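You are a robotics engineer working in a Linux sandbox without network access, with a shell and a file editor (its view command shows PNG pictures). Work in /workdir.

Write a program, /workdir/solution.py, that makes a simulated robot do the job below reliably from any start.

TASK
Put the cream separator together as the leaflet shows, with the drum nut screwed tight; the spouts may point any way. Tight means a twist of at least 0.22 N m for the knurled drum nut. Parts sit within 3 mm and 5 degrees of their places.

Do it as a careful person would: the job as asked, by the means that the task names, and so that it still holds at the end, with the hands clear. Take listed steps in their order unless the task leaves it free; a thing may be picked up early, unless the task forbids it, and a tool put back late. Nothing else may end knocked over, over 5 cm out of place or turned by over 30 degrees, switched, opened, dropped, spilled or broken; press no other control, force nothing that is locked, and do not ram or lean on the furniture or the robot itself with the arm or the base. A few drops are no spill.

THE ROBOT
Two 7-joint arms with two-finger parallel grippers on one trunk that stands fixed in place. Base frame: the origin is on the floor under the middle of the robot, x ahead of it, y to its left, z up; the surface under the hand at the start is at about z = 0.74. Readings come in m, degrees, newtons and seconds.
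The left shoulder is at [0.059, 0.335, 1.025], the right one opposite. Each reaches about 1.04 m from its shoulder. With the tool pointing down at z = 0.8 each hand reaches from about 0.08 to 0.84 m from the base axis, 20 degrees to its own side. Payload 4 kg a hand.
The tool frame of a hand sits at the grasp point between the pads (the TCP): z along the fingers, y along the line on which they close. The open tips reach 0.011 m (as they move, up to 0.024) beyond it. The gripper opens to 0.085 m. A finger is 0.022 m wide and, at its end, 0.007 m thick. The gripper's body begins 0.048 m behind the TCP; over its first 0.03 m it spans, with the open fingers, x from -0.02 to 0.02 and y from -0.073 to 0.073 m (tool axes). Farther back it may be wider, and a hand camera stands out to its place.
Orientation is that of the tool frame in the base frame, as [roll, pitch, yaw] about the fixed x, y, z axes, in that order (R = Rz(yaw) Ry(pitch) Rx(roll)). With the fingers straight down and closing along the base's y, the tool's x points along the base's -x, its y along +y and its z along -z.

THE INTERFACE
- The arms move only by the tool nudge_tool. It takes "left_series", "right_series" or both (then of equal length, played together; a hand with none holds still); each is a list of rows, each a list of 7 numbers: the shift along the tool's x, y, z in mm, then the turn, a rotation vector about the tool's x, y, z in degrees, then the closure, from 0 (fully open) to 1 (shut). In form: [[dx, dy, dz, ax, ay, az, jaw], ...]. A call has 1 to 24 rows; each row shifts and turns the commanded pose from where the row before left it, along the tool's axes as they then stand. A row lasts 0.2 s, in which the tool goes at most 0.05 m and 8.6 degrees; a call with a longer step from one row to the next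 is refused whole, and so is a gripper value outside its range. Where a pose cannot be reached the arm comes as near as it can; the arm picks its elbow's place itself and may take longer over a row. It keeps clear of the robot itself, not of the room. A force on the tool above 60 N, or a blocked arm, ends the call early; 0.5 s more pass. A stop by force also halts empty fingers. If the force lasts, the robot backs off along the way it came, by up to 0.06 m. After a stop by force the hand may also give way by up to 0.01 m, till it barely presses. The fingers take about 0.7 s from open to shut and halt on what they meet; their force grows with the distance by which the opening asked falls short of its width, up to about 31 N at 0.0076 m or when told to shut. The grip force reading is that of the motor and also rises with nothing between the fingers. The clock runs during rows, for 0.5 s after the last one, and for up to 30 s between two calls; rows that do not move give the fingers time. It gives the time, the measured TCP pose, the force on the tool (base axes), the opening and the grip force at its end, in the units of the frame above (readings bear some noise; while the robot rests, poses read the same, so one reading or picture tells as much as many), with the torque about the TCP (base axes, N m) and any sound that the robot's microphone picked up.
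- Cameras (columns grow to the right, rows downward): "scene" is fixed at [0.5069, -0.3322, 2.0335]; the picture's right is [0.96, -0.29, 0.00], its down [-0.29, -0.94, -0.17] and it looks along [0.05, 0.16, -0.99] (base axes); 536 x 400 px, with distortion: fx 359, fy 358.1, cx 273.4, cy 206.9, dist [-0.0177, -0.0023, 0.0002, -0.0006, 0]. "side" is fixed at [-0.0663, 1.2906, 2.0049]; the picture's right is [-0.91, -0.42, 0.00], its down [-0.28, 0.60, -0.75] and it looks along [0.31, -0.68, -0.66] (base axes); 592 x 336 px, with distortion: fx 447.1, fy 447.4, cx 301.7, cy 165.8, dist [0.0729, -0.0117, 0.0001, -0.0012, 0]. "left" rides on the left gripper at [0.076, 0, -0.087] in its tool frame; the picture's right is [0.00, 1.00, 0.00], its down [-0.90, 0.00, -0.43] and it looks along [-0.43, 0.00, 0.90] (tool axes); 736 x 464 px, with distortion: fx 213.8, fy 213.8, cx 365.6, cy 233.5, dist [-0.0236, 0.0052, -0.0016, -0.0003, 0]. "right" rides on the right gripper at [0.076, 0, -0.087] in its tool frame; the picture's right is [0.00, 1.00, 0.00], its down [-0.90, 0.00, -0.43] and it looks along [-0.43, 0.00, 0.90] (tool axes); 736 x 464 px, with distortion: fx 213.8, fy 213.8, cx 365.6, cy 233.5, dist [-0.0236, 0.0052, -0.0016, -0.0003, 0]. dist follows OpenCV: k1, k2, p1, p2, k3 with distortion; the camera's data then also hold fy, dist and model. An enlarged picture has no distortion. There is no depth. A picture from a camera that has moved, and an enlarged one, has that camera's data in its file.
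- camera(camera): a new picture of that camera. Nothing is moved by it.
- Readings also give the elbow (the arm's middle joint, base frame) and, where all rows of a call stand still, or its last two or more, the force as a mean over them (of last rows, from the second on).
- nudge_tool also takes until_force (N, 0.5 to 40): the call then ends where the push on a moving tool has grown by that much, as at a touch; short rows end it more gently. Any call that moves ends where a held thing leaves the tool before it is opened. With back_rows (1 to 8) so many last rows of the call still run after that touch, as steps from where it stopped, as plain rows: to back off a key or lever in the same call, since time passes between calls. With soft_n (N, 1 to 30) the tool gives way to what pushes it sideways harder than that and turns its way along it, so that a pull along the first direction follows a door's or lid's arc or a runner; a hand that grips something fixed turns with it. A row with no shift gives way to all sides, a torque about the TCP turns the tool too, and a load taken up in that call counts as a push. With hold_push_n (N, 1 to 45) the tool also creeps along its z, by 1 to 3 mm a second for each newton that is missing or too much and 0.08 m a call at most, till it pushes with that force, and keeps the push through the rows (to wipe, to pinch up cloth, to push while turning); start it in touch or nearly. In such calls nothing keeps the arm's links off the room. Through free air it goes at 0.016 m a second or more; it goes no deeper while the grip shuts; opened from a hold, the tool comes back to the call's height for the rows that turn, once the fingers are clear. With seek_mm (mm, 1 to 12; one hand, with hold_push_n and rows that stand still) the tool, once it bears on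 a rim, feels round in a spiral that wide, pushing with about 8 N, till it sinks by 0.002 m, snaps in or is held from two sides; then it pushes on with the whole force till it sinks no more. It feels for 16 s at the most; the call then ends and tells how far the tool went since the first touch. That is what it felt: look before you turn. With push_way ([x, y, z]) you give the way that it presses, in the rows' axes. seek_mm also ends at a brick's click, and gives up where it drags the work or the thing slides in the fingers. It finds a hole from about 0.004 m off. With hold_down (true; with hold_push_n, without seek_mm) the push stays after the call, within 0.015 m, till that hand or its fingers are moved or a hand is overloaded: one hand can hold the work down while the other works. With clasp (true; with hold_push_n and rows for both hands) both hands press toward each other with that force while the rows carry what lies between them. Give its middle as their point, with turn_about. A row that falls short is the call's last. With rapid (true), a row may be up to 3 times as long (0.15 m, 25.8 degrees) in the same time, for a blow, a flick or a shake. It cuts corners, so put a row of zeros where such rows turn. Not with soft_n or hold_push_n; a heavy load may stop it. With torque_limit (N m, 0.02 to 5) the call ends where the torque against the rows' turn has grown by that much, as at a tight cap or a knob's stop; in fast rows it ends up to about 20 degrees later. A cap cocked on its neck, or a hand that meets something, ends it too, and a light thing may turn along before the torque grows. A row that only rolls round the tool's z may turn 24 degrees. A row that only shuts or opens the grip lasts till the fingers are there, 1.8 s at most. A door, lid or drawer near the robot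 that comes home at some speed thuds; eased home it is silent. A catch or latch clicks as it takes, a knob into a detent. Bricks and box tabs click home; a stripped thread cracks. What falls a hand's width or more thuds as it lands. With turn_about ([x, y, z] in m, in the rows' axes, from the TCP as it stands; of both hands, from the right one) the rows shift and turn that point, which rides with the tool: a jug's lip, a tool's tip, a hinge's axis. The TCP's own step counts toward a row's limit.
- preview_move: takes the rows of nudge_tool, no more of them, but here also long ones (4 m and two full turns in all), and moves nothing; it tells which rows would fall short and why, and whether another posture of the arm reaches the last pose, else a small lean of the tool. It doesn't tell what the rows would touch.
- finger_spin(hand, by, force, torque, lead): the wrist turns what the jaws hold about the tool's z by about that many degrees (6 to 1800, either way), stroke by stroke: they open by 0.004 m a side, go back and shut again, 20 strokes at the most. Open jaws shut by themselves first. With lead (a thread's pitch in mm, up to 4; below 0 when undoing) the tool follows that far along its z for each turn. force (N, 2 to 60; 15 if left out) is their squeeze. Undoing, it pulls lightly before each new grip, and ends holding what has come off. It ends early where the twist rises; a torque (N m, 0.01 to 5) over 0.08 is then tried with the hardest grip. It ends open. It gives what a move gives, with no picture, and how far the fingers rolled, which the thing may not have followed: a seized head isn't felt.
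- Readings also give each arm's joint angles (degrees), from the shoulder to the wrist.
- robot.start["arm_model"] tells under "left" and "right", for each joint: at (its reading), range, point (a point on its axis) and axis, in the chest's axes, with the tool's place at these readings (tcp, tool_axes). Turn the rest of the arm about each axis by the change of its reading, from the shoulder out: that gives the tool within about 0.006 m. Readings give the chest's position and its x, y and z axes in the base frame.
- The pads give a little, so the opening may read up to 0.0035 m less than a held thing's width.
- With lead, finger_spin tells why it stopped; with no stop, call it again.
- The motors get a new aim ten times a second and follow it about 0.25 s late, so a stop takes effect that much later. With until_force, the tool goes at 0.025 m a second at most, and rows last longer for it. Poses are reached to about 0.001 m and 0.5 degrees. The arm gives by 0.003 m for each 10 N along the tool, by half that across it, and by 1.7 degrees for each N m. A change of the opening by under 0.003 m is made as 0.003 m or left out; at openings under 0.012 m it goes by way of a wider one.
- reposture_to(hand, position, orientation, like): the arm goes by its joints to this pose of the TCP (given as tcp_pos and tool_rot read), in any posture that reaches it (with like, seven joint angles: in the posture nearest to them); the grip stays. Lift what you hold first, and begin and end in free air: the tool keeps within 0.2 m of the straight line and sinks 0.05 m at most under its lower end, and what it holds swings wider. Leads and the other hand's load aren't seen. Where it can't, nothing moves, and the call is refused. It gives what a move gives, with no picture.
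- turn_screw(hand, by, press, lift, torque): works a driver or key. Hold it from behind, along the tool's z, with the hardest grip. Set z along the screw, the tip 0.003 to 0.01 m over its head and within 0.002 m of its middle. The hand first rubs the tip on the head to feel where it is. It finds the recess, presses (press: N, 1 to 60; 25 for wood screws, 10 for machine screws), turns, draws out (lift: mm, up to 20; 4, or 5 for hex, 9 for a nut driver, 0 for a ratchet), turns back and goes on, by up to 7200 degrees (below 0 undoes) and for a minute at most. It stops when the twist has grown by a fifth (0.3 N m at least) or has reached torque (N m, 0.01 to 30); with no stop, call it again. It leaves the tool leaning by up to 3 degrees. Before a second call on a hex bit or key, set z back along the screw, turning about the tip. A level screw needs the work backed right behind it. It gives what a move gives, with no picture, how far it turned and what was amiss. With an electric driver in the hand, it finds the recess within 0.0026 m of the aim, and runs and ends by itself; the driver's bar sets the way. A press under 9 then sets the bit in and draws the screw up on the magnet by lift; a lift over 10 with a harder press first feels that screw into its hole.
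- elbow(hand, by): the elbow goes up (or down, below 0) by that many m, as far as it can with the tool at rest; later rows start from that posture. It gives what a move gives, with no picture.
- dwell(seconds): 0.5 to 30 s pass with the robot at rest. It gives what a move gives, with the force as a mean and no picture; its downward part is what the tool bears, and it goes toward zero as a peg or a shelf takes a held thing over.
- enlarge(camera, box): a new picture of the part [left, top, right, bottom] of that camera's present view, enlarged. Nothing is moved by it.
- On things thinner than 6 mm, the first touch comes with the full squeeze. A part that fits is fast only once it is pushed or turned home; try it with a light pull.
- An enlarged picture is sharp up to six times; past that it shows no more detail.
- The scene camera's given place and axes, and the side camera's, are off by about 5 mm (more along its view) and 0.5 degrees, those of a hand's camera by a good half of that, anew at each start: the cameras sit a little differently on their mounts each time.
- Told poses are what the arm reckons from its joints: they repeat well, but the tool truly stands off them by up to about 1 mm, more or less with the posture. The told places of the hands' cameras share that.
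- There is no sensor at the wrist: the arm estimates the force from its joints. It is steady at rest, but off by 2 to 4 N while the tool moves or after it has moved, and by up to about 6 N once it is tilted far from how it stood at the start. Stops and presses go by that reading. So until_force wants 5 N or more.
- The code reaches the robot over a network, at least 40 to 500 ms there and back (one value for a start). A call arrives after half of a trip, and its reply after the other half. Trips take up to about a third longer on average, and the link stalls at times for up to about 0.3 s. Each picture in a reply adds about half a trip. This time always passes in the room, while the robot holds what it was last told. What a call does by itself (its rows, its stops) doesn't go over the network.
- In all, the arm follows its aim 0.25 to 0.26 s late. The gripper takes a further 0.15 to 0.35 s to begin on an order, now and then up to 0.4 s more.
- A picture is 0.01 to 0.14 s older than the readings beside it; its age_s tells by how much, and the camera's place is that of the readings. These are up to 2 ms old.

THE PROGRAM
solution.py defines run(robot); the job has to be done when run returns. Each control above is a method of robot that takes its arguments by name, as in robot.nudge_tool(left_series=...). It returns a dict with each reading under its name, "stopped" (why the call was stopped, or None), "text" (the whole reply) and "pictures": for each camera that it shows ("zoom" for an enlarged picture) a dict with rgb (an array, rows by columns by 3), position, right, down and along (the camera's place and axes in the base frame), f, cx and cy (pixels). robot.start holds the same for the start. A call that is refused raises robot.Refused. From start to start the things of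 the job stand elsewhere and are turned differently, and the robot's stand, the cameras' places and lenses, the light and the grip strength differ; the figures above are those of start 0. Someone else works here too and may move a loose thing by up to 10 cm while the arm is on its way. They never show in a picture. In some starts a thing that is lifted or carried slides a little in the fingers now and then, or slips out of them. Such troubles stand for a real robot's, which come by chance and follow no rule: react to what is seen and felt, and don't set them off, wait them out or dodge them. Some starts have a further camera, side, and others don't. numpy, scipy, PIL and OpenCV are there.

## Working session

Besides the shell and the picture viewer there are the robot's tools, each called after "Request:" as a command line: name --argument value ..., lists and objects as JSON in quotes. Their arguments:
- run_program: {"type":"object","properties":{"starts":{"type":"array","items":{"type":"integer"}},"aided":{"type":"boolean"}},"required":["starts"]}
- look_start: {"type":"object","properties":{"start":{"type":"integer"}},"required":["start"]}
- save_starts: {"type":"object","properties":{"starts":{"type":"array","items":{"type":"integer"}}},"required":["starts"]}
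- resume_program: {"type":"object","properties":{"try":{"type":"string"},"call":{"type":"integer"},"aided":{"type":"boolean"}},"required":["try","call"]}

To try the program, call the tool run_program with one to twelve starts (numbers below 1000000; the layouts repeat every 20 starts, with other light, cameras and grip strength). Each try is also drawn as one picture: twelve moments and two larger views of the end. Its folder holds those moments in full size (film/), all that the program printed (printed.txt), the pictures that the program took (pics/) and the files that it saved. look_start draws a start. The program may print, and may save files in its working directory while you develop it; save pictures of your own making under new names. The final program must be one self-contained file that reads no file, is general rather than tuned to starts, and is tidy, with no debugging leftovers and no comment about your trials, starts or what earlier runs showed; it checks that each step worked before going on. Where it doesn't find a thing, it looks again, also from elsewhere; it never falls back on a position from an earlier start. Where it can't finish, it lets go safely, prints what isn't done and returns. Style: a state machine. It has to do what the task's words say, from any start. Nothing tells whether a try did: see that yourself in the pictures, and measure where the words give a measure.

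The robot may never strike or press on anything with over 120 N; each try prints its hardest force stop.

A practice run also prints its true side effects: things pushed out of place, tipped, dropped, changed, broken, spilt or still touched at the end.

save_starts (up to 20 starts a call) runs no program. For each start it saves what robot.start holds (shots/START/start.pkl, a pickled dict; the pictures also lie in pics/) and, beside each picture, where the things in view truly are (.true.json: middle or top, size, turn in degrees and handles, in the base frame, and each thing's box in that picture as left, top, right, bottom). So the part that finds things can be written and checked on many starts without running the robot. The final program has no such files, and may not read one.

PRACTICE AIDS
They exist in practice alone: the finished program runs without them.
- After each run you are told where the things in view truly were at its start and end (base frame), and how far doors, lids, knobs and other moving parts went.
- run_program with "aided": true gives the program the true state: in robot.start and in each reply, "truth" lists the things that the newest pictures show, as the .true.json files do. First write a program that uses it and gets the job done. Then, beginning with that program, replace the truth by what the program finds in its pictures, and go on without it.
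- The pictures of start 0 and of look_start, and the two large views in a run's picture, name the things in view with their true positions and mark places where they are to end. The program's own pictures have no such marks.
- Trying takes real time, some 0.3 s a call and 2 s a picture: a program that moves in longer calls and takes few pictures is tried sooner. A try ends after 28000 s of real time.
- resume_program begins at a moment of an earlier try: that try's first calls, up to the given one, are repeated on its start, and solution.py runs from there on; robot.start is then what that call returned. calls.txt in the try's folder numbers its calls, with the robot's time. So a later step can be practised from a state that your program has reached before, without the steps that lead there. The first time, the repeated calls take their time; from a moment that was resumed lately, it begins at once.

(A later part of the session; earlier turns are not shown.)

```bash
cd /workdir; wc -l src/*; cat src/10_geom.py src/15_shapes.py
```

```text
    80 src/10_geom.py
   211 src/15_shapes.py
   220 src/20_arm.py
   199 src/30_vision.py
   329 src/35_find.py
   369 src/40_plan.py
   737 src/50_job.py
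  2145 total
"""Puts the cream separator together as its leaflet shows.

The hand cameras find every part by fitting its known circular edges. Each part is taken
with the hand, heading and lean that reach both it and the separator, is measured again in
the fingers, is lowered by touch, and is checked on its seat before the next one follows.
Lengths are in metres unless a table says millimetres; angles are in degrees.
"""
from contextlib import suppress
from copy import copy
from enum import Enum, auto
from functools import lru_cache
from itertools import product

import cv2
import numpy as np
from scipy.spatial import KDTree
from scipy.spatial.transform import Rotation

MM = 0.001
TABLE = 0.74
UP = np.array([0.0, 0.0, 1.0])
HANDS = ("left", "right")


class Trouble(Exception):
    """A step did not work; the message says how."""


# ---------------------------------------------------------------- rotations

def turn(vector):
    """Rotation matrix of a rotation vector given in degrees."""
    return Rotation.from_rotvec(np.radians(vector)).as_matrix()


def turn_vector(matrix):
    return np.degrees(Rotation.from_matrix(matrix).as_rotvec())


def unit(v):
    return v / np.maximum(np.linalg.norm(v, axis=-1, keepdims=True), 1e-12)


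def level(heading):
    """Horizontal unit vector(s) that point to a heading."""
    a = np.radians(heading)
    return np.stack([np.cos(a), np.sin(a), np.zeros_like(a)], axis=-1)


def heading_of(v):
    return np.degrees(np.arctan2(v[..., 1], v[..., 0]))


def wrap(angle):
    return (angle + 180.0) % 360.0 - 180.0


def attitude(heading, lean):
    """Tool axes with the camera side to `heading` and the fingers leaning that way."""
    heading, lean = np.broadcast_arrays(np.asarray(heading, float), np.radians(lean))
    out, lean = level(heading), lean[..., None]
    x = out * np.cos(lean) + UP * np.sin(lean)
    z = out * np.sin(lean) - UP * np.cos(lean)
    return np.stack([x, np.cross(z, x), z], axis=-1)


def tool_heading(axes):
    return heading_of(axes[..., 1]) + 90.0


def swing(start, end):
    """The shortest rotation that takes one unit vector to another."""
    axis = np.cross(start, end)
    return turn(unit(axis) * np.degrees(np.arctan2(np.linalg.norm(axis), start @ end)))


def signed_angle(a, b, axis):
    return np.degrees(np.arctan2((np.cross(a, b) * axis).sum(-1), (a * b).sum(-1)))


# ---------------------------------------------------------------- the parts' shapes

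def box_points(low, high, spacing):
    """Points on the faces of a box."""
    counts = np.ceil(np.subtract(high, low) / spacing).astype(int) + 1
    index = np.indices(counts).reshape(3, -1).T
    index = index[((index == 0) | (index == counts - 1)).any(axis=1)]
    return low + index / np.maximum(counts - 1, 1) * np.subtract(high, low)


def box_silhouette(box, camera):
    """The edges of a box between a face that a camera sees and one that it doesn't."""
    facing = np.array([camera < box[0], camera > box[1]])
    for along in range(3):
        a, b = (along + 1) % 3, (along + 2) % 3
        for side_a, side_b in np.ndindex(2, 2):
            if facing[side_a, a] != facing[side_b, b]:
                line = box * 0.85 + box[::-1] * 0.15
                line[:, a], line[:, b] = box[side_a, a], box[side_b, b]
                yield line


def ring(radius, height, count):
    around = level((np.arange(count) + 0.5) * 360.0 / count)
    return radius * around + height * UP, np.cross(UP, around)


class Shape:
    """A body that is round about its z axis, but for some boxes. All arguments are in mm.

    outline: (radius, height) corners of its section; circles: its sharp round edges;
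    flanks: smooth sides whose silhouettes show; boxes: (low, high) corners, whose silhouettes
    count if the body has no paint; paint: (radius, height, colour) of a face seen from above;
    low_circles and low_flanks count only for a camera that looks from the side or from below.
    """
    CELL = 0.5 * MM

    def __init__(self, name, outline=(), circles=(), flanks=(), boxes=(), paint=None,
                 low_circles=(), low_flanks=()):
        self.name, self.paint = name, paint
        self.outline = np.reshape(outline, (-1, 2)) * MM
        self.circles = np.reshape(circles, (-1, 2)) * MM
        self.flanks = np.reshape(flanks, (-1, 2, 2)) * MM
        self.all_circles = np.reshape([*circles, *low_circles], (-1, 2)) * MM
        self.all_flanks = np.reshape([*flanks, *low_flanks], (-1, 2, 2)) * MM
        self.boxes = np.reshape(boxes, (-1, 2, 3)) * MM
        self.radius, self.height = self.outline.max(axis=0, initial=0.0)
        self.section = np.zeros((int(self.height / self.CELL) + 3,
                                 int(self.radius / self.CELL) + 3), np.uint8)
        if len(outline):
            cv2.fillPoly(self.section, [np.int32(np.round(self.outline / self.CELL)) + [0, 1]], 1)
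            self.section = cv2.erode(self.section, np.ones((3, 3), np.uint8))
        self.cloud = self.surface(1.8 * MM)
        self.probe = self.surface(7 * MM)
        self.size = np.linalg.norm(self.probe, axis=1).max()

    def surface(self, spacing):
        points = [box_points(low, high, spacing) for low, high in self.boxes]
        for a, b in zip(self.outline, np.roll(self.outline, -1, axis=0)):
            for r, z in np.linspace(a, b, int(np.linalg.norm(b - a) / spacing) + 1, endpoint=False):
                points.append(ring(r, z, int(2 * np.pi * r / spacing) + 1)[0])
        return np.vstack(points)

    def resting_tilts(self):
        """The tilts at which the body can rest on a flat top: on a side of its hull under its middle."""
        hull = cv2.convexHull(np.float32([*self.outline, (0, 0), (0, self.height)]))[:, 0]
        sides = np.roll(hull, -1, axis=0) - hull
        share = (([0, self.height / 2] - hull) * sides).sum(axis=1) / (sides ** 2).sum(axis=1)
        stable = (abs(share - 0.5) < 0.55) & ((2 * hull + sides)[:, 0] > 0)
        return np.round(abs(heading_of(sides[stable])), 1)

    def holds(self, points):
        """Which points lie inside the body."""
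        rows, columns = self.section.shape
        row = np.clip(points[..., 2] / self.CELL + 1.5, 0, rows - 1).astype(int)
        radius = np.hypot(points[..., 0], points[..., 1])
        inside = self.section[row, np.minimum(radius / self.CELL + 0.5, columns - 1).astype(int)] > 0
        for low, high in self.boxes:
            inside |= ((points > low + self.CELL) & (points < high - self.CELL)).all(axis=-1)
        return inside

    def edges(self, camera):
        """Points on the edges that a camera may see, and the edges' directions there."""
        above = unit(camera)[2] > 0.5
        circles, flanks = (self.circles, self.flanks) if above else (self.all_circles, self.all_flanks)
        pieces = [ring(r, z, int(np.clip(1.5 * r / MM + 12, 20, 80))) for r, z in circles]
        lines = [] if self.paint else [l for box in self.boxes for l in box_silhouette(box, camera)]
        for (r0, z0), (r1, z1) in flanks:
            cosine = (r0 + (r1 - r0) * (camera[2] - z0) / (z1 - z0)) / (np.hypot(*camera[:2]) + MM)
            if abs(cosine) < 0.9:
                apart = np.degrees(np.arccos(cosine)) * np.array([-1, 1])
                for out in level(heading_of(camera) + apart):
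                    lines.append((r0 * out + z0 * UP, r1 * out + z1 * UP))
        for a, b in lines:
            count = int(np.linalg.norm(b - a) / (3 * MM)) + 2
            pieces.append((np.linspace(a, b, count), np.tile(unit(b - a), (count, 1))))
        return np.vstack([p for p, _ in pieces]), np.vstack([d for _, d in pieces])


def spout(name, inside, circles, nozzle, paint):
    outline = [(54.5, 6), (54.5, 0), (58.5, 0), (58.5, 6), (64, 6), (64, 32), (61, 32), (60, 31), *inside]
    return Shape(name, outline, [(64, 32), (60, 31), *circles], paint=paint,
                 boxes=[((63, -13, 4), (64 + nozzle, 13, 24))], low_circles=[(64, 6), (54.5, 0.5)])


MOTOR = Shape("motor base",
              [(0, 0), (86, 0), (86, 14), (66, 80), (66, 112), (62, 112), (60, 110), (60, 86),
               (20, 86), (20, 90), (6, 90), (6, 98), (0, 98)],
              [(66, 112), (60, 110), (20, 90)], paint=(40, 86, "red"))
DRUM_BASE = Shape("drum base", [(0, 0), (40, 0), (40, 12), (8, 12), (8, 90), (6, 93), (0, 93)],
                  [(40, 12), (6, 93)], [((8, 20), (8, 76))], paint=(26, 12, "grey"),
                  low_circles=[(40, 0.7)])
DISTRIBUTOR = Shape("distributor",
                    [(10.5, 0), (28, 0), (28, 1), (16, 16), (12, 16), (12, 55), (10.3, 57), (8.5, 57),
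                     (8.5, 2)],
                    [(28, 1), (16, 16), (8.5, 57)], [((12, 20), (12, 52))], paint=(22, 8, "brass"),
                    low_circles=[(10.5, 0), (8.5, 2)], low_flanks=[((27, 2.3), (17, 14.8))])
HOLLOW_CONE = [(12.6, 13.3), (15.2, 13.3), (25.9, 0), (29, 0), (29, 0.8)]
DISC = Shape("cone disc", [*HOLLOW_CONE, (16.7, 16), (12.6, 16)],
             [(29, 0.8), (16.7, 16), (12.6, 16)], paint=(14.7, 16, "grey"),
             low_circles=[(16.8, 13.2), (12.6, 13.3)], low_flanks=[((28, 2), (17.7, 14.8))])
PARTING_CONE = Shape("parting cone", [*HOLLOW_CONE, (17.2, 15.5), (17.2, 27), (12.6, 27)],
                     [(29, 0.8), (17, 26.7), (12.6, 27)], paint=(15, 27, "blue"),
                     low_circles=[(16.8, 13.2), (12.6, 13.3)],
                     low_flanks=[((28, 2), (18, 14.5)), ((17.2, 17), (17.2, 25))])
HOOD = Shape("drum hood",
             [(34.5, 0), (37.5, 0), (37.5, 38), (20.5, 58), (21.6, 59), (21.6, 68), (8.6, 68),
              (8.6, 55), (18, 55), (34.5, 36)],
             [(21.6, 67.5), (8.6, 68)], [((37.5, 4), (37.5, 34))], paint=(15, 68, "grey"),
             low_circles=[(37.5, 0), (34.5, 0)], low_flanks=[((36, 39.8), (22, 56.2))])
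NUT = Shape("drum nut", [(10, 0), (17, 0), (17, 16), (8.4, 16), (8.4, 1.7)],
            [(16.7, 16), (8.4, 16)], paint=(12.5, 16, "brass"),
            low_circles=[(16.7, 0), (10, 0), (8.4, 1.7)], low_flanks=[((16.8, 2), (16.8, 14))])
SKIM_SPOUT = spout("skim spout", [(60, 9), (44, 9), (44, 28.4), (40.8, 28.4), (40.8, 6)],
                   [(44, 28.4), (40.8, 28.4)], 61, (62.3, 32, "grey"))
CREAM_SPOUT = spout("cream spout", [(60, 10), (48.5, 10), (31, 28.6), (27.7, 28.4), (45, 6)],
                    [(27.7, 28.4)], 46, (40, 20, "yellow"))
CHAMBER = Shape("float chamber",
                [(54.5, 0), (58.5, 0), (58.5, 6), (64, 6), (64, 68), (61, 68), (60, 67), (60, 35.4),
                 (30.7, 35.4), (30.7, 40), (27, 39), (27, 35.4), (4.8, 35.4), (4.8, 31.5), (54.5, 31.5)],
                [(64, 68), (60, 67), (30.7, 40), (4.8, 35.4)], paint=(16, 35.4, "grey"),
                low_circles=[(64, 6), (54.5, 0.5), (4.8, 31.5)], low_flanks=[((64, 9), (64, 65))])
FLOAT = Shape("float", [(0, 0), (24, 0), (26, 2), (26, 18), (24, 20), (0, 20)],
              [(26, 18), (26, 2)], paint=(14, 20, "orange"), low_flanks=[((26, 4), (26, 16))])
BOWL = Shape("bowl",
             [(7.5, 0), (58.5, 0), (58.5, 6), (64, 6), (64, 15), (100, 62), (100, 102), (96, 102),
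              (96, 62), (58, 12), (12, 12), (12, 25), (7.5, 25)],
             [(100, 102), (96, 102), (7.5, 25)], paint=(98, 102, "grey"))
TAP = Shape("tap",
            [(0, 0), (5, 0), (7.2, 5), (7.2, 17.3), (12, 17.3), (12, 21.4), (4.2, 21.4), (4.2, 104), (0, 104)],
            [(11.9, 17.3), (11.9, 21.4), (5, 0)], [((4.2, 28), (4.2, 100)), ((7.2, 6), (7.2, 16))],
            [((-5.8, -20.9, 103.5), (5.8, 20.9, 121.3))])
STAND = Shape("stand", [(0, 0), (30, 0), (30, 6), (15.5, 6), (15.5, 26), (8.5, 26), (8.5, 6), (0, 6)],
              [(30, 6), (15.5, 26), (8.5, 26)], paint=(23, 6, "wood"))
PEG = Shape("peg", [(0, 0), (14.5, 0), (14.5, 36), (11.4, 36), (11.4, 41), (0, 41)], [(11, 41), (14.5, 36)],
            boxes=[((-38, -38, 0), (38, 38, 10))], paint=(5, 41, "wood"))
LEAFLET = Shape("leaflet", boxes=[((-4, -214, 0), (2, 214, 330))])
NOZZLES = {shape: Shape("nozzle", boxes=shape.boxes / MM) for shape in (SKIM_SPOUT, CREAM_SPOUT)}
PEG_SHELF, PEG_PITCH, TAP_MIDDLE = 23 * MM, 88 * MM, 60.5 * MM

# The leaflet's steps: each part, and the height in mm over the table at which its foot ends.
STEPS = [(MOTOR, 0), (DRUM_BASE, 90), (DISTRIBUTOR, 101.5), *[(DISC, 104 + 3.85 * k) for k in range(8)],
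         (PARTING_CONE, 134.8), (HOOD, 101.3), (NUT, 169.1), (SKIM_SPOUT, 106), (CREAM_SPOUT, 131.8),
         (CHAMBER, 158), (FLOAT, 194), (BOWL, 220), (TAP, 227.7)]
ORDER = [shape for shape, _ in STEPS]


class Thing:
    """A shape at a place; `axes` turns the shape's own axes into the base frame."""

    def __init__(self, shape, place, axes=None):
        self.shape, self.place = shape, np.array(place, float)
        self.axes = np.eye(3) if axes is None else axes

    def to_base(self, points):
        return self.place + points @ self.axes.T

    def to_own(self, points):
        return (points - self.place) @ self.axes

    def carried(self, place, axes):
        """The thing in the base frame, if it is given in a frame that stands at this pose."""
        return Thing(self.shape, place + axes @ self.place, axes @ self.axes)

    def seen_from(self, place, axes):
        return Thing(self.shape, (self.place - place) @ axes, axes.T @ self.axes)

    def turned(self, rotation):
        """The thing after a rotation about its middle."""
        return Thing(self.shape, self.middle + rotation @ (self.place - self.middle), rotation @ self.axes)

    def flipped(self):
        return self.turned(turn(180 * self.axes[:, 0]))

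    @property
    def middle(self):
        return self.to_base(self.shape.height / 2 * UP)

    @property
    def lowest(self):
        return self.to_base(self.shape.cloud)[:, 2].min()

    @property
    def tilt(self):
        return float(np.degrees(np.arccos(np.clip(self.axes[2, 2], -1, 1))))


def apart(a, b):
    return float(np.linalg.norm((a.place - b.place)[:2]))
```

```bash
cd /workdir; cat src/20_arm.py
```

```text
# ---------------------------------------------------------------- the arms

UPPER_ARM, FOREARM, WRIST_TO_TCP = 0.4208, 0.3143, 0.3095
FULL_OPENING = 0.085
CAMERA_PLACE = np.array([0.0763, 0.0, -0.0867])
CAMERA_AXES = np.array([[0.0, 1.0, 0.0], [-0.9026, 0.0, -0.4305], [-0.4305, 0.0, 0.9026]])


def tip_reach(opening):
    """How far the finger tips reach beyond the TCP."""
    return np.sqrt(0.057 ** 2 - (opening / 2 - 0.006) ** 2) - 0.033


def hand_boxes(opening):
    """Boxes, in the tool frame, round the pads, the gripper's front, and all that is behind it."""
    half, tip = opening / 2 / MM, tip_reach(opening) / MM

    def both_sides(*boxes):
        return [((x0, min(s * y0, s * y1), z0), (x1, max(s * y0, s * y1), z1))
                for (x0, y0, z0), (x1, y1, z1) in boxes for s in (1, -1)]

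    pads = both_sides(((-11, half, tip - 7), (11, half + 7, tip)),
                      ((-11, half, tip - 38), (11, half + 13, tip - 7)))
    front = both_sides(((-14, half + 2, tip - 48), (14, half + 22, tip - 38)),
                       ((-19, half, tip - 68), (19, half + 32, tip - 48)))
    front.append(((-20, -40, -70), (20, 40, -48)))
    back = [((-20, -70, -95), (20, 70, -62)), ((-38, -38, -150), (38, 38, -84)),
            ((-55, -20, -120), (-38, 20, -84)), ((38, -13, -120), (98, 13, -83)),
            ((38, -45, -165), (78, 45, -136))]
    return [np.array(boxes) * MM for boxes in (pads, front, back)]


def hand_touches(points, opening, margin):
    """Whether any of some points, given in the tool frame, comes within a margin of the hand."""
    points = np.reshape(points, (-1, 3))
    return any(((points > low - margin) & (points < high + margin)).all(axis=1).any()
               for low, high in np.vstack(hand_boxes(opening)))


@lru_cache(maxsize=64)
def hand_points(opening):
    """Points on the pads, and points on the rest of the hand and the wrist."""
    pads, front, back = hand_boxes(opening)
    wrist = [ring(0.04 if z > -0.26 else 0.055, z, 12)[0] for z in np.arange(-0.36, -0.15, 0.02)]
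    return (np.vstack([box_points(*box, 0.007) for box in pads]),
            np.vstack([box_points(*box, 0.015) for box in (*front, *back)] + wrist))


def line(start, end, step=0.045, angle=8.0):
    """Evenly spaced poses from start (left out) to end."""
    (p0, a0), (p1, a1) = start, end
    rotation = turn_vector(a0.T @ a1)
    count = int(np.ceil(max(np.linalg.norm(p1 - p0) / step, np.linalg.norm(rotation) / angle, 1e-6)))
    share = np.arange(1, count + 1)[:, None] / count
    return list(zip(p0 + share * (p1 - p0), a0 @ turn(share * rotation)))


class Arm:
    """One arm: its readings, what it can reach, and its moves."""

    def __init__(self, robot, readings, side):
        self.robot, self.readings, self.side = robot, readings, side
        self.outward = 1.0 if side == "left" else -1.0
        model = robot.start["arm_model"][side]
        self.shoulder = np.add(model["point"][1], robot.start["chest position"])
        self.opening, self.load = FULL_OPENING, None
        self.mount, self.offset, self.wood = np.zeros(6), np.zeros(3), None
        self.lens = robot.start["pictures"][side]

    def read(self, name):
        return np.array(self.readings[f"{self.side}_{name}"], float)

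    @property
    def place(self):
        return self.read("tcp_pos") + self.offset

    @property
    def axes(self):
        return Rotation.from_euler("xyz", self.read("tool_rot"), degrees=True).as_matrix()

    @property
    def width(self):
        return float(self.read("grip_width"))

    @property
    def held(self):
        """The load, as a thing in the base frame."""
        return self.load.carried(self.place, self.axes)

    def body(self, load):
        """Points on the hand and on a load in it, in the tool frame."""
        loads = [load.to_base(load.shape.probe)] if load else []
        return np.vstack([*hand_points(self.opening), *hand_points(self.width), *loads])

    def limbs(self, wrist):
        """The elbow's axis and the forearm's direction for places of the wrist, with the elbow up."""
        reach = np.linalg.norm(wrist - self.shoulder, axis=-1, keepdims=True)
        out = (wrist - self.shoulder) / reach
        hinge = unit(np.cross(UP, out))
        run = (UPPER_ARM ** 2 - FOREARM ** 2 + reach ** 2) / (2 * reach)
        rise = np.sqrt(np.maximum(UPPER_ARM ** 2 - run ** 2, 0.0))
        return hinge, unit((reach - run) * out - rise * np.cross(out, hinge))

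    def posture(self, place, axes):
        """The wrist's place and its three angles at poses of the tool."""
        along = axes[..., 2]
        wrist = place - WRIST_TO_TCP * along
        hinge, forearm = self.limbs(wrist)
        pivot = unit(np.cross(forearm, along))
        bend = np.degrees(np.arccos(np.clip((forearm * along).sum(-1), -1, 1)))
        return wrist, signed_angle(hinge, pivot, forearm), bend, signed_angle(-pivot, axes[..., 1], along)

    def poses(self, wrists, angles):
        """The tool's poses at places and angles of the wrist."""
        def turned(vectors, about, by):
            return (turn(about * by[:, None]) @ vectors[..., None])[..., 0]

        hinge, forearm = self.limbs(wrists)
        pivot = turned(hinge, forearm, angles[:, 0])
        along = turned(forearm, pivot, angles[:, 1])
        across = turned(-pivot, along, angles[:, 2])
        return wrists + WRIST_TO_TCP * along, np.stack([np.cross(across, along), across, along], axis=-1)

    def forearm(self, place, axes):
        """Points on the middle line of the forearm."""
        wrist = place - WRIST_TO_TCP * axes[..., 2]
        return wrist[..., None, :] - np.linspace(0, FOREARM, 8)[:, None] * self.limbs(wrist)[1][..., None, :]

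    def ease(self, place, axes):
        """Room that poses leave to the arm's limits: below 0 none, from 1 on plenty."""
        wrist, twist, bend, roll = self.posture(place, axes)
        reach = np.linalg.norm(wrist - self.shoulder, axis=-1)
        return np.min([(0.728 - reach) / 0.035, (reach - 0.27) / 0.06, (113 - bend) / 12,
                       (bend - 14) / 20, (125 - abs(twist)) / 40, (160 - abs(roll)) / 50,
                       (wrist[..., 0] - 0.17) / 0.08], axis=0)

    def row(self, shift=(0, 0, 0), rotation=(0, 0, 0)):
        closure = np.clip(1 - self.opening / FULL_OPENING, 0, 1)
        return [float(v) for v in (*np.divide(shift, MM), *rotation, closure)]

    def rows(self, poses):
        p0, a0, rows = self.place, self.axes, []
        for p1, a1 in poses:
            rows.append(self.row(a0.T @ (p1 - p0), turn_vector(a0.T @ a1)))
            p0, a0 = p1, a1
        return rows

    def call(self, control, **arguments):
        reply = getattr(self.robot, control)(**arguments)
        self.readings.update(reply)
        return reply

    def play(self, rows, **options):
        """Runs rows; returns why they were stopped, or None."""
        for first in range(0, len(rows), 24):
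            series = {f"{self.side}_series": rows[first:first + 24]}
            stopped = self.call("nudge_tool", **series, **options)["stopped"]
            if stopped:
                return stopped
        return None

    def move(self, *waypoints, step=0.045, **options):
        """Goes through (place, axes) waypoints; returns why it was stopped, or None."""
        poses, last = [], (self.place, self.axes)
        for waypoint in waypoints:
            poses += line(last, waypoint, step)
            last = waypoint
        return self.play(self.rows(poses), **options)

    def grip(self, opening):
        self.opening = opening
        self.play([self.row()])

    def is_at(self, place, axes, distance, angle):
        return (np.linalg.norm(place - self.place) < distance
                and np.linalg.norm(turn_vector(self.axes.T @ axes)) < angle)

    def repose(self, place, axes):
        """Goes to a pose by the joints, in the posture with the elbow up."""
        wrist, twist, bend, roll = self.posture(place, axes)
        span = wrist - self.shoulder
        reach = np.linalg.norm(span)
        raised = np.arccos(np.clip((UPPER_ARM ** 2 + reach ** 2 - FOREARM ** 2) / (2 * UPPER_ARM * reach), -1, 1))
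        flexed = np.arccos(np.clip((reach ** 2 - UPPER_ARM ** 2 - FOREARM ** 2) / (2 * UPPER_ARM * FOREARM), -1, 1))
        like = [-self.outward * heading_of(span), np.degrees(np.arccos(span[2] / reach) - raised), 0.0,
                np.degrees(flexed), self.outward * twist, bend, self.outward * roll]
        self.call("reposture_to", hand=self.side, position=place.tolist(), like=[float(a) for a in like],
                  orientation=Rotation.from_matrix(axes).as_euler("xyz", degrees=True).tolist())

    def look(self, points=None):
        """An enlarged view that takes in some points, or else all that lies ahead of the fingers."""
        size = np.array(self.lens["rgb"].shape[1::-1])
        if points is None:
            box = [0.213 * size[0], 0, 0.787 * size[0], 0.574 * size[1]]
        else:
            seen = ((points - self.place) @ self.axes - CAMERA_PLACE) @ CAMERA_AXES.T
            pixels = self.lens["f"] * seen[:, :2] / np.maximum(seen[:, 2:], 0.02)
            pixels = np.clip(pixels + [self.lens["cx"], self.lens["cy"]], 0, size)
            low, high = pixels.min(axis=0), pixels.max(axis=0)
            finest = max(0.26 * MM * self.lens["f"] / np.median(seen[:, 2]), 1 / 4.5)
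            half = size / 2 * min(max(*(high - low + 24) / size, finest), 1.0)
            middle = np.clip((low + high) / 2, half, size - half)
            box = [*(middle - half), *(middle + half)]
        picture = self.robot.enlarge(camera=self.side, box=[int(round(v)) for v in box])["pictures"]["zoom"]
        # The picture's own pose is newer than the readings, and the one that sightings refer to.
        axes = np.array([picture[name] for name in ("right", "down", "along")]).T @ CAMERA_AXES
        self.readings[f"{self.side}_tool_rot"] = Rotation.from_matrix(axes).as_euler("xyz", degrees=True)
        self.offset += picture["position"] - self.axes @ CAMERA_PLACE - self.place
        pads, front, _ = hand_boxes(self.width)
        return View(picture, self, [self.place + box_points(low - MM, high + MM, 1.0) @ self.axes.T
                                    for low, high in (*pads, *front)])

    def swivel(self):
        """How far the elbow has swung from its highest place."""
        out = unit(self.place - WRIST_TO_TCP * self.axes[:, 2] - self.shoulder)
        elbow = self.read("elbow") - self.shoulder
        top, elbow = UP - out * out[2], elbow - out * (out @ elbow)
        return float(signed_angle(top, elbow, out))
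```

```bash
cd /workdir; cat src/30_vision.py; cat src/35_find.py | head -120
```

```text
# ---------------------------------------------------------------- seeing

def sample(image, pixels):
    pixels = np.float32(pixels)
    flat = pixels.reshape(-1, pixels.shape[-2], 2)
    return cv2.remap(image, flat, None, cv2.INTER_LINEAR).reshape(*pixels.shape[:-1], -1)


def edge_field(rgb):
    """Strength of the edges in a picture, and their directions as doubled angles."""
    smooth = cv2.GaussianBlur(np.float32(rgb), (0, 0), 0.9)
    dx, dy = cv2.Sobel(smooth, -1, 1, 0, scale=1 / 8), cv2.Sobel(smooth, -1, 0, 1, scale=1 / 8)
    xx, yy, xy = (dx * dx).sum(-1), (dy * dy).sum(-1), (dx * dy).sum(-1)
    power = xx + yy
    floor = 3 * np.median(power[power > 0][::7]) + 6
    scale = cv2.dilate(power, np.ones((3, 3), np.uint8)) + floor
    return np.sqrt(power), np.dstack([xx - yy, 2 * xy]) / scale[..., None]


def hidden(points, eye, things):
    """Which points have one of the things between them and an eye."""
    behind, rays = np.zeros(len(points), bool), unit(eye - points)
    for thing in things:
        size, ahead = thing.shape.size, ((thing.place - points) * rays).sum(-1)
        aside = np.linalg.norm(points + ahead[:, None] * rays - thing.place, axis=-1)
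        near = np.flatnonzero(~behind & (aside < size))
        steps = np.maximum(ahead[near] - size, 1.5 * MM)[:, None] + np.arange(0, 2 * size, 1.5 * MM)
        path = thing.to_own(points[near])[:, None] + steps[..., None] * (rays[near] @ thing.axes)[:, None]
        behind[near] = thing.shape.holds(path).any(axis=1)
    return behind


class View:
    """An enlarged picture from a hand camera, whose mount is off by the arm's `mount`."""

    def __init__(self, picture, arm, blind=None):
        self.rgb, self.arm = picture["rgb"], arm
        self.told_place = np.array(picture["position"], float)
        self.told_axes = np.array([picture[name] for name in ("right", "down", "along")], float)
        self.focal, self.centre = picture["f"], np.array([picture["cx"], picture["cy"]])
        self.strength, self.field = edge_field(self.rgb)
        self.open = np.zeros(self.rgb.shape[:2], np.uint8)
        self.open[3:-3, 3:-3] = 1
        for corners in blind or ():
            pixels = np.int32(np.clip(self.project(corners), -9000, 9000))
            cv2.fillConvexPoly(self.open, cv2.convexHull(pixels), 0)

    def camera(self, mount=None):
        mount = self.arm.mount if mount is None else mount
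        return self.told_place + mount[:3] @ self.told_axes, turn(mount[3:]).T @ self.told_axes

    def project(self, points, mount=None):
        place, axes = self.camera(mount)
        seen = (points - place) @ axes.T
        return self.centre + self.focal * seen[..., :2] / np.maximum(seen[..., 2:], 0.01)

    def shows(self, points, things=()):
        """Which points are in the picture with none of the things before them."""
        shown = sample(self.open, self.project(points))[:, 0] > 0
        shown[shown] = ~hidden(points[shown], self.camera()[0], things)
        return shown

    def rays(self, pixels):
        flat = (pixels - self.centre) / self.focal
        return unit(np.concatenate([flat, np.ones_like(flat[..., :1])], axis=-1) @ self.camera()[1])

    def edges(self, things, others):
        """Visible edge points of things, and second points a little farther along the edges."""
        starts, ends = [], []
        for thing in things:
            points, directions = thing.shape.edges(thing.to_own(self.camera()[0]))
            starts.append(thing.to_base(points))
            ends.append(thing.to_base(points + 0.2 * MM * directions))
        starts, ends = np.vstack(starts), np.vstack(ends)
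        shown = self.shows(starts, [*things, *others])
        return starts[shown], ends[shown]

    def normals(self, starts, ends):
        along = unit(self.project(ends) - self.project(starts))
        return np.stack([along[..., 1], -along[..., 0]], axis=-1)

    def trace(self, points, normals):
        """The picture's edges next to the points: how far along the normals, and how clear."""
        steps = np.arange(-3.0, 3.1, 0.5)
        pixels = self.project(points)[:, None] + steps[:, None] * normals[:, None]
        strength = sample(self.strength, pixels)[..., 0]
        clear = (sample(self.field, pixels) * doubled(normals)[:, None]).sum(-1)
        before, here, after = strength[:, :-2], strength[:, 1:-1], strength[:, 2:]
        peaks = np.where((here >= before) & (here > after), clear[:, 1:-1], 0.0)
        best = np.arange(len(points)), (peaks * np.exp(-steps[1:-1] ** 2 / 8)).argmax(axis=1)
        bend = np.minimum(before[best] - 2 * here[best] + after[best], -1e-6)
        between = np.clip(0.25 * (before[best] - after[best]) / bend, -0.5, 0.5)
        return steps[1:-1][best[1]] + between, np.maximum(peaks[best], 0.0)

    def without(self, things):
        """The view with the edges of some things wiped out."""
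        view, kept = copy(self), self.open.copy()
        for thing in things:
            starts, ends = self.edges([thing], [other for other in things if apart(other, thing) < 0.2])
            if len(starts):
                strokes = self.project(np.stack([starts + k * (ends - starts) for k in (-20, 20)], axis=1))
                cv2.polylines(kept, np.int32(np.round(strokes)), False, 0, 4)
        view.field = self.field * kept[..., None]
        return view

    def colour(self, points):
        return np.median(sample(self.rgb, self.project(points)), axis=0)


def doubled(normals):
    x, y = normals[..., 0], normals[..., 1]
    return np.stack([x * x - y * y, 2 * x * y], axis=-1)


def displaced(points, moves, pivot, frame):
    """Points after each of the moves: a shift and a turn about the pivot, in the frame's axes."""
    rotations = turn(moves[:, 3:] @ frame.T)
    return pivot + (moves[:, :3] @ frame.T)[:, None] + (points - pivot) @ rotations.transpose(0, 2, 1)


def spread(x=0.0, y=0.0, z=0.0, about_x=0.0, about_y=0.0, about_z=0.0):
    """How far a pose may be off, in mm and degrees."""
    return np.array([x * MM, y * MM, z * MM, about_x, about_y, about_z])


class Sighting:
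    """Things laid onto the edges in a view by one common move.

    `things` are the moved ones; `shown` is the number of their edge points that nothing hides,
    `count` the number that the picture confirms, and `support` their share.
    """

    def __init__(self, view, things, others, doubt, pivot=None, frame=np.eye(3)):
        self.view, self.things, self.others = view, list(things), others
        self.pivot = things[0].place if pivot is None else pivot
        self.doubt, self.frame = doubt, frame
        self.support, self.shown, self.count, self.total = 0.0, 0, 0, np.zeros(6)
        if self.search():
            self.settle()

    @property
    def thing(self):
        return self.things[0]

    def shift(self, move):
        rotation, self.total = turn(self.frame @ move[3:]), self.total + move
        pivot = self.pivot + self.frame @ move[:3]
        self.things = [Thing(t.shape, pivot + rotation @ (t.place - self.pivot), rotation @ t.axes)
                       for t in self.things]
        self.pivot = pivot

    def search(self):
        """Finds the pose roughly: the best of many random moves breed finer ones."""
        starts, ends = self.view.edges(self.things, self.others)
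        if len(starts) < 8:
            return False
        keep = slice(None, None, len(starts) // 150 + 1)
        starts, normals = starts[keep], self.view.normals(starts, ends)[keep]
        probes = self.view.project(displaced(starts, np.diag(self.doubt), self.pivot, self.frame))
        probes = ((probes - self.view.project(starts)) * normals).sum(-1)
        pixels = np.sqrt((probes ** 2).sum(axis=0).mean())
        random, best, scale = np.random.default_rng(0), np.zeros((1, 6)), 1.2
        while True:
            moves = np.repeat(best, 720 // len(best), axis=0)
            moves = np.vstack([best, moves + random.normal(size=moves.shape) * self.doubt * scale])
            blur = np.clip(0.22 * pixels * scale, 0.6, 6.0)
            field = sample(cv2.GaussianBlur(self.view.field, (0, 0), blur),
                           self.view.project(displaced(starts, moves, self.pivot, self.frame)))
            score = (field * doubled(normals)).sum(-1).mean(-1)
            score *= 1 - 0.01 * ((moves / (self.doubt + 1e-9)) ** 2).sum(-1)
            best = moves[np.argsort(-score)[:24]]
            if pixels * scale < 0.8:
                self.shift(best[0])
                return True
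            scale *= 0.55

    def settle(self):
        """Finds the pose finely, by least squares on the nearest edges."""
        starts, ends = self.view.edges(self.things, self.others)
        if len(starts) < 8:
            return
        for width in (3.0, 2.0, 1.5, 1.5, 1.5):
            normals = self.view.normals(starts, ends)
            gaps, clear = self.view.trace(starts, normals)
            pixels = self.view.project(starts)
            probes = displaced(starts, np.diag(self.doubt) * 0.01, self.pivot, self.frame)
            slopes = 100 * ((self.view.project(probes) - pixels) * normals).sum(-1)
            weights = clear * np.maximum(1 - (gaps / width) ** 2, 0) ** 2
            step = np.linalg.solve((slopes * weights) @ slopes.T + np.eye(6),
                                   slopes @ (weights * gaps) - self.total / (self.doubt + 1e-9))
            move = step * self.doubt
            starts, ends = (displaced(p, move[None], self.pivot, self.frame)[0] for p in (starts, ends))
            self.shift(move)
        found = (clear > 0.4) & (abs(gaps) < 1.3)
        self.support, self.shown, self.count = float(found.mean()), len(found), int(found.sum())
        self.points, self.normals = starts[found] - self.thing.place, normals[found]
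        self.targets = ((pixels * normals).sum(-1) + gaps)[found]


FIELD = np.array([[0.15, -0.85], [1.15, 0.65]])
# Lowest and highest tint of each paint, counted from that of the table's wood.
PAINTS = {"red": ((0.5, -9), (9, 9)), "orange": ((0.25, -9), (0.95, 0.1)),
          "yellow": ((-0.35, -9), (0.25, -0.2)), "brass": ((-0.4, -9), (0.6, -0.07)),
          "wood": ((-0.2, -0.2), (0.2, 0.25)), "grey": ((-0.65, 0.15), (0.0, 0.9)),
          "blue": ((-9, 0.7), (-0.55, 9))}


class Plan:
    """A view redrawn as a map of the plane at a height; rows run along x and columns along y."""
    CELL = 1.5 * MM

    def __init__(self, view, height=TABLE):
        self.view, self.height, self.eye = view, height, view.camera()[0]
        rays = view.rays(np.array([[0, 0], [1, 0], [0, 1], [1, 1]]) * view.rgb.shape[1::-1])
        ends = self.eye[:2] + rays[:, :2] * (self.eye[2] - height) / np.maximum(-rays[:, 2:], 0.3)
        self.corner = np.maximum(ends.min(axis=0), FIELD[0] - 0.1)
        size = np.maximum((np.minimum(ends.max(axis=0), FIELD[1] + 0.1) - self.corner) / self.CELL, 9)
        pixels = view.project(self.point(np.indices(size.astype(int)).transpose(1, 2, 0)))
        self.rgb = cv2.remap(view.rgb, np.float32(pixels), None, cv2.INTER_LINEAR,
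                             borderMode=cv2.BORDER_REPLICATE)
        self.open = sample(view.open, pixels)[..., 0]
        self.field = edge_field(self.rgb)[1] * self.open[..., None]

    def point(self, cells):
        flat = self.corner + cells * self.CELL
        return np.concatenate([flat, np.full_like(flat[..., :1], self.height)], axis=-1)

    def peaks(self, score, least, apart):
        size = int(apart / self.CELL) | 1
        top = (score >= cv2.dilate(score, np.ones((size, size), np.uint8))) & (score > least)
        cells = np.argwhere(top)
        return cells[np.argsort(-score[top])]

    def round_things(self, shape, rise, most):
        """Likely places of a shape that stands `rise` over the plane."""
        score = np.zeros(self.open.shape, np.float32)
        nadir = (self.eye[:2] - self.corner) / self.CELL
        for radius, height in shape.circles:
            scale = 1 / (1 - (rise + height) / (self.eye[2] - self.height))
            cells = radius * scale / self.CELL
            row, column = np.indices((2 * int(cells + 3) + 1,) * 2) - int(cells + 3)
            band = np.exp(-(np.hypot(row, column) - cells) ** 2 / 1.5)
            kernel = doubled(unit(np.dstack([column, row]))) * (band / band.sum())[..., None]
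            match = sum(cv2.filter2D(self.field[..., k], -1, kernel[..., k],
                                     borderType=cv2.BORDER_CONSTANT) for k in range(2))
            warp = np.c_[np.eye(2) * scale, nadir[::-1] * (1 - scale)]
            score += cv2.warpAffine(cv2.dilate(match, np.ones((3, 3), np.uint8)), warp,
                                    match.shape[::-1], flags=cv2.INTER_LINEAR | cv2.WARP_INVERSE_MAP)
        score = cv2.GaussianBlur(score / len(shape.circles), (0, 0), 1.0)
        return [self.point(cell) + rise * UP for cell in self.peaks(score, 0.17, 0.03)[:most]]

    def stencil(self, image, inside, outside, headings, least):
        """Scores, places and headings at which an image is high inside a pattern and low outside."""
        half = int(abs(np.vstack([inside, outside])).max() * 1.45 / self.CELL) + 2
        image, scores = np.float32(np.where(self.open, image, 0.5)), []
        for heading in headings:
            kernel = np.zeros((2 * half + 1,) * 2, np.float32)
            for points, weight in ((inside, 1.0), (outside, -1.0)):
                cells = np.round(points @ turn(heading * UP)[:2, :2].T / self.CELL).astype(int) + half
                np.add.at(kernel, tuple(cells.T), weight / len(points))
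            scores.append(cv2.filter2D(image, -1, kernel) * self.open)
        best, which = np.max(scores, axis=0), np.argmax(scores, axis=0)
        return [(best[tuple(cell)], self.point(cell), headings[which[tuple(cell)]])
                for cell in self.peaks(best, least, 0.1)[:3]]


def patch(x0, x1, y0, y1):
    """Points all over a rectangle that is given in mm."""
    return np.mgrid[x0:x1 + 0.1:1.5, y0:y1 + 0.1:1.5].reshape(2, -1).T * MM


def tint(rgb):
    """Redness and blueness of colours, whatever their brightness."""
    light = np.log(np.float32(rgb) + 8)
    return light[..., ::2] - light[..., 1:2]


def off_paint(view, thing):
    """How far a thing's colour in a view is from its paint; a glaring face tells less."""
    radius, height, name = thing.shape.paint
    points = thing.to_base(ring(radius * MM, height * MM, 24)[0] if thing.tilt < 45 else thing.shape.probe)
    points = points[view.shows(points, [thing])]
    if len(points) < 4:
        return 1.0
    colour = view.colour(points)
    shade = tint(colour) - view.arm.wood
    return np.linalg.norm(shade - np.clip(shade, *PAINTS[name])) * (0.3 if colour.max() > 250 else 1)


def merit(sighting):
    return sighting.count * (sighting.support - 0.6)


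def sight_round_things(plan, shape, rises, others=()):
    """All sightings in a plan of an upright shape that stands at one of some heights."""
    sightings = []
    for rise in rises:
        for place in plan.round_things(shape, rise, 12 if shape is DISC else 3):
            if np.all((place[:2] > FIELD[0]) & (place[:2] < FIELD[1])):
                seen = Sighting(plan.view, [Thing(shape, place)], others, spread(1.5, 1.5, 2))
                whole = len(shape.edges(seen.thing.to_own(plan.eye))[0])
                seen.support -= off_paint(plan.view, seen.thing)
                if seen.support > 0.68 and seen.count > 0.4 * whole:
                    seen.height = place[2]
                    sightings.append(seen)
    return sightings


def aspects(shape):
    """The ways a shape can look from above: its axes, and points and directions of its edges."""
    turns, edges = [], []
    for tilt in range(0, 181, 18):
        own = Thing(shape, -shape.height / 2 * turn([0, tilt, 0])[:, 2], turn([0, tilt, 0]))
        points, directions = shape.edges(own.to_own(0.3 * UP))
        shown = np.flatnonzero(~hidden(own.to_base(points), 0.3 * UP, [own]))
        shown = shown[np.linspace(0, len(shown) - 1, 64).astype(int)]
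        for spin in np.linspace(0, 360, int(24 * np.sin(np.radians(tilt))) + 1, endpoint=False):
            turns.append(turn(spin * UP) @ own.axes)
            edges.append([points[shown] - shape.height / 2 * UP, directions[shown]] @ turns[-1].T)
```

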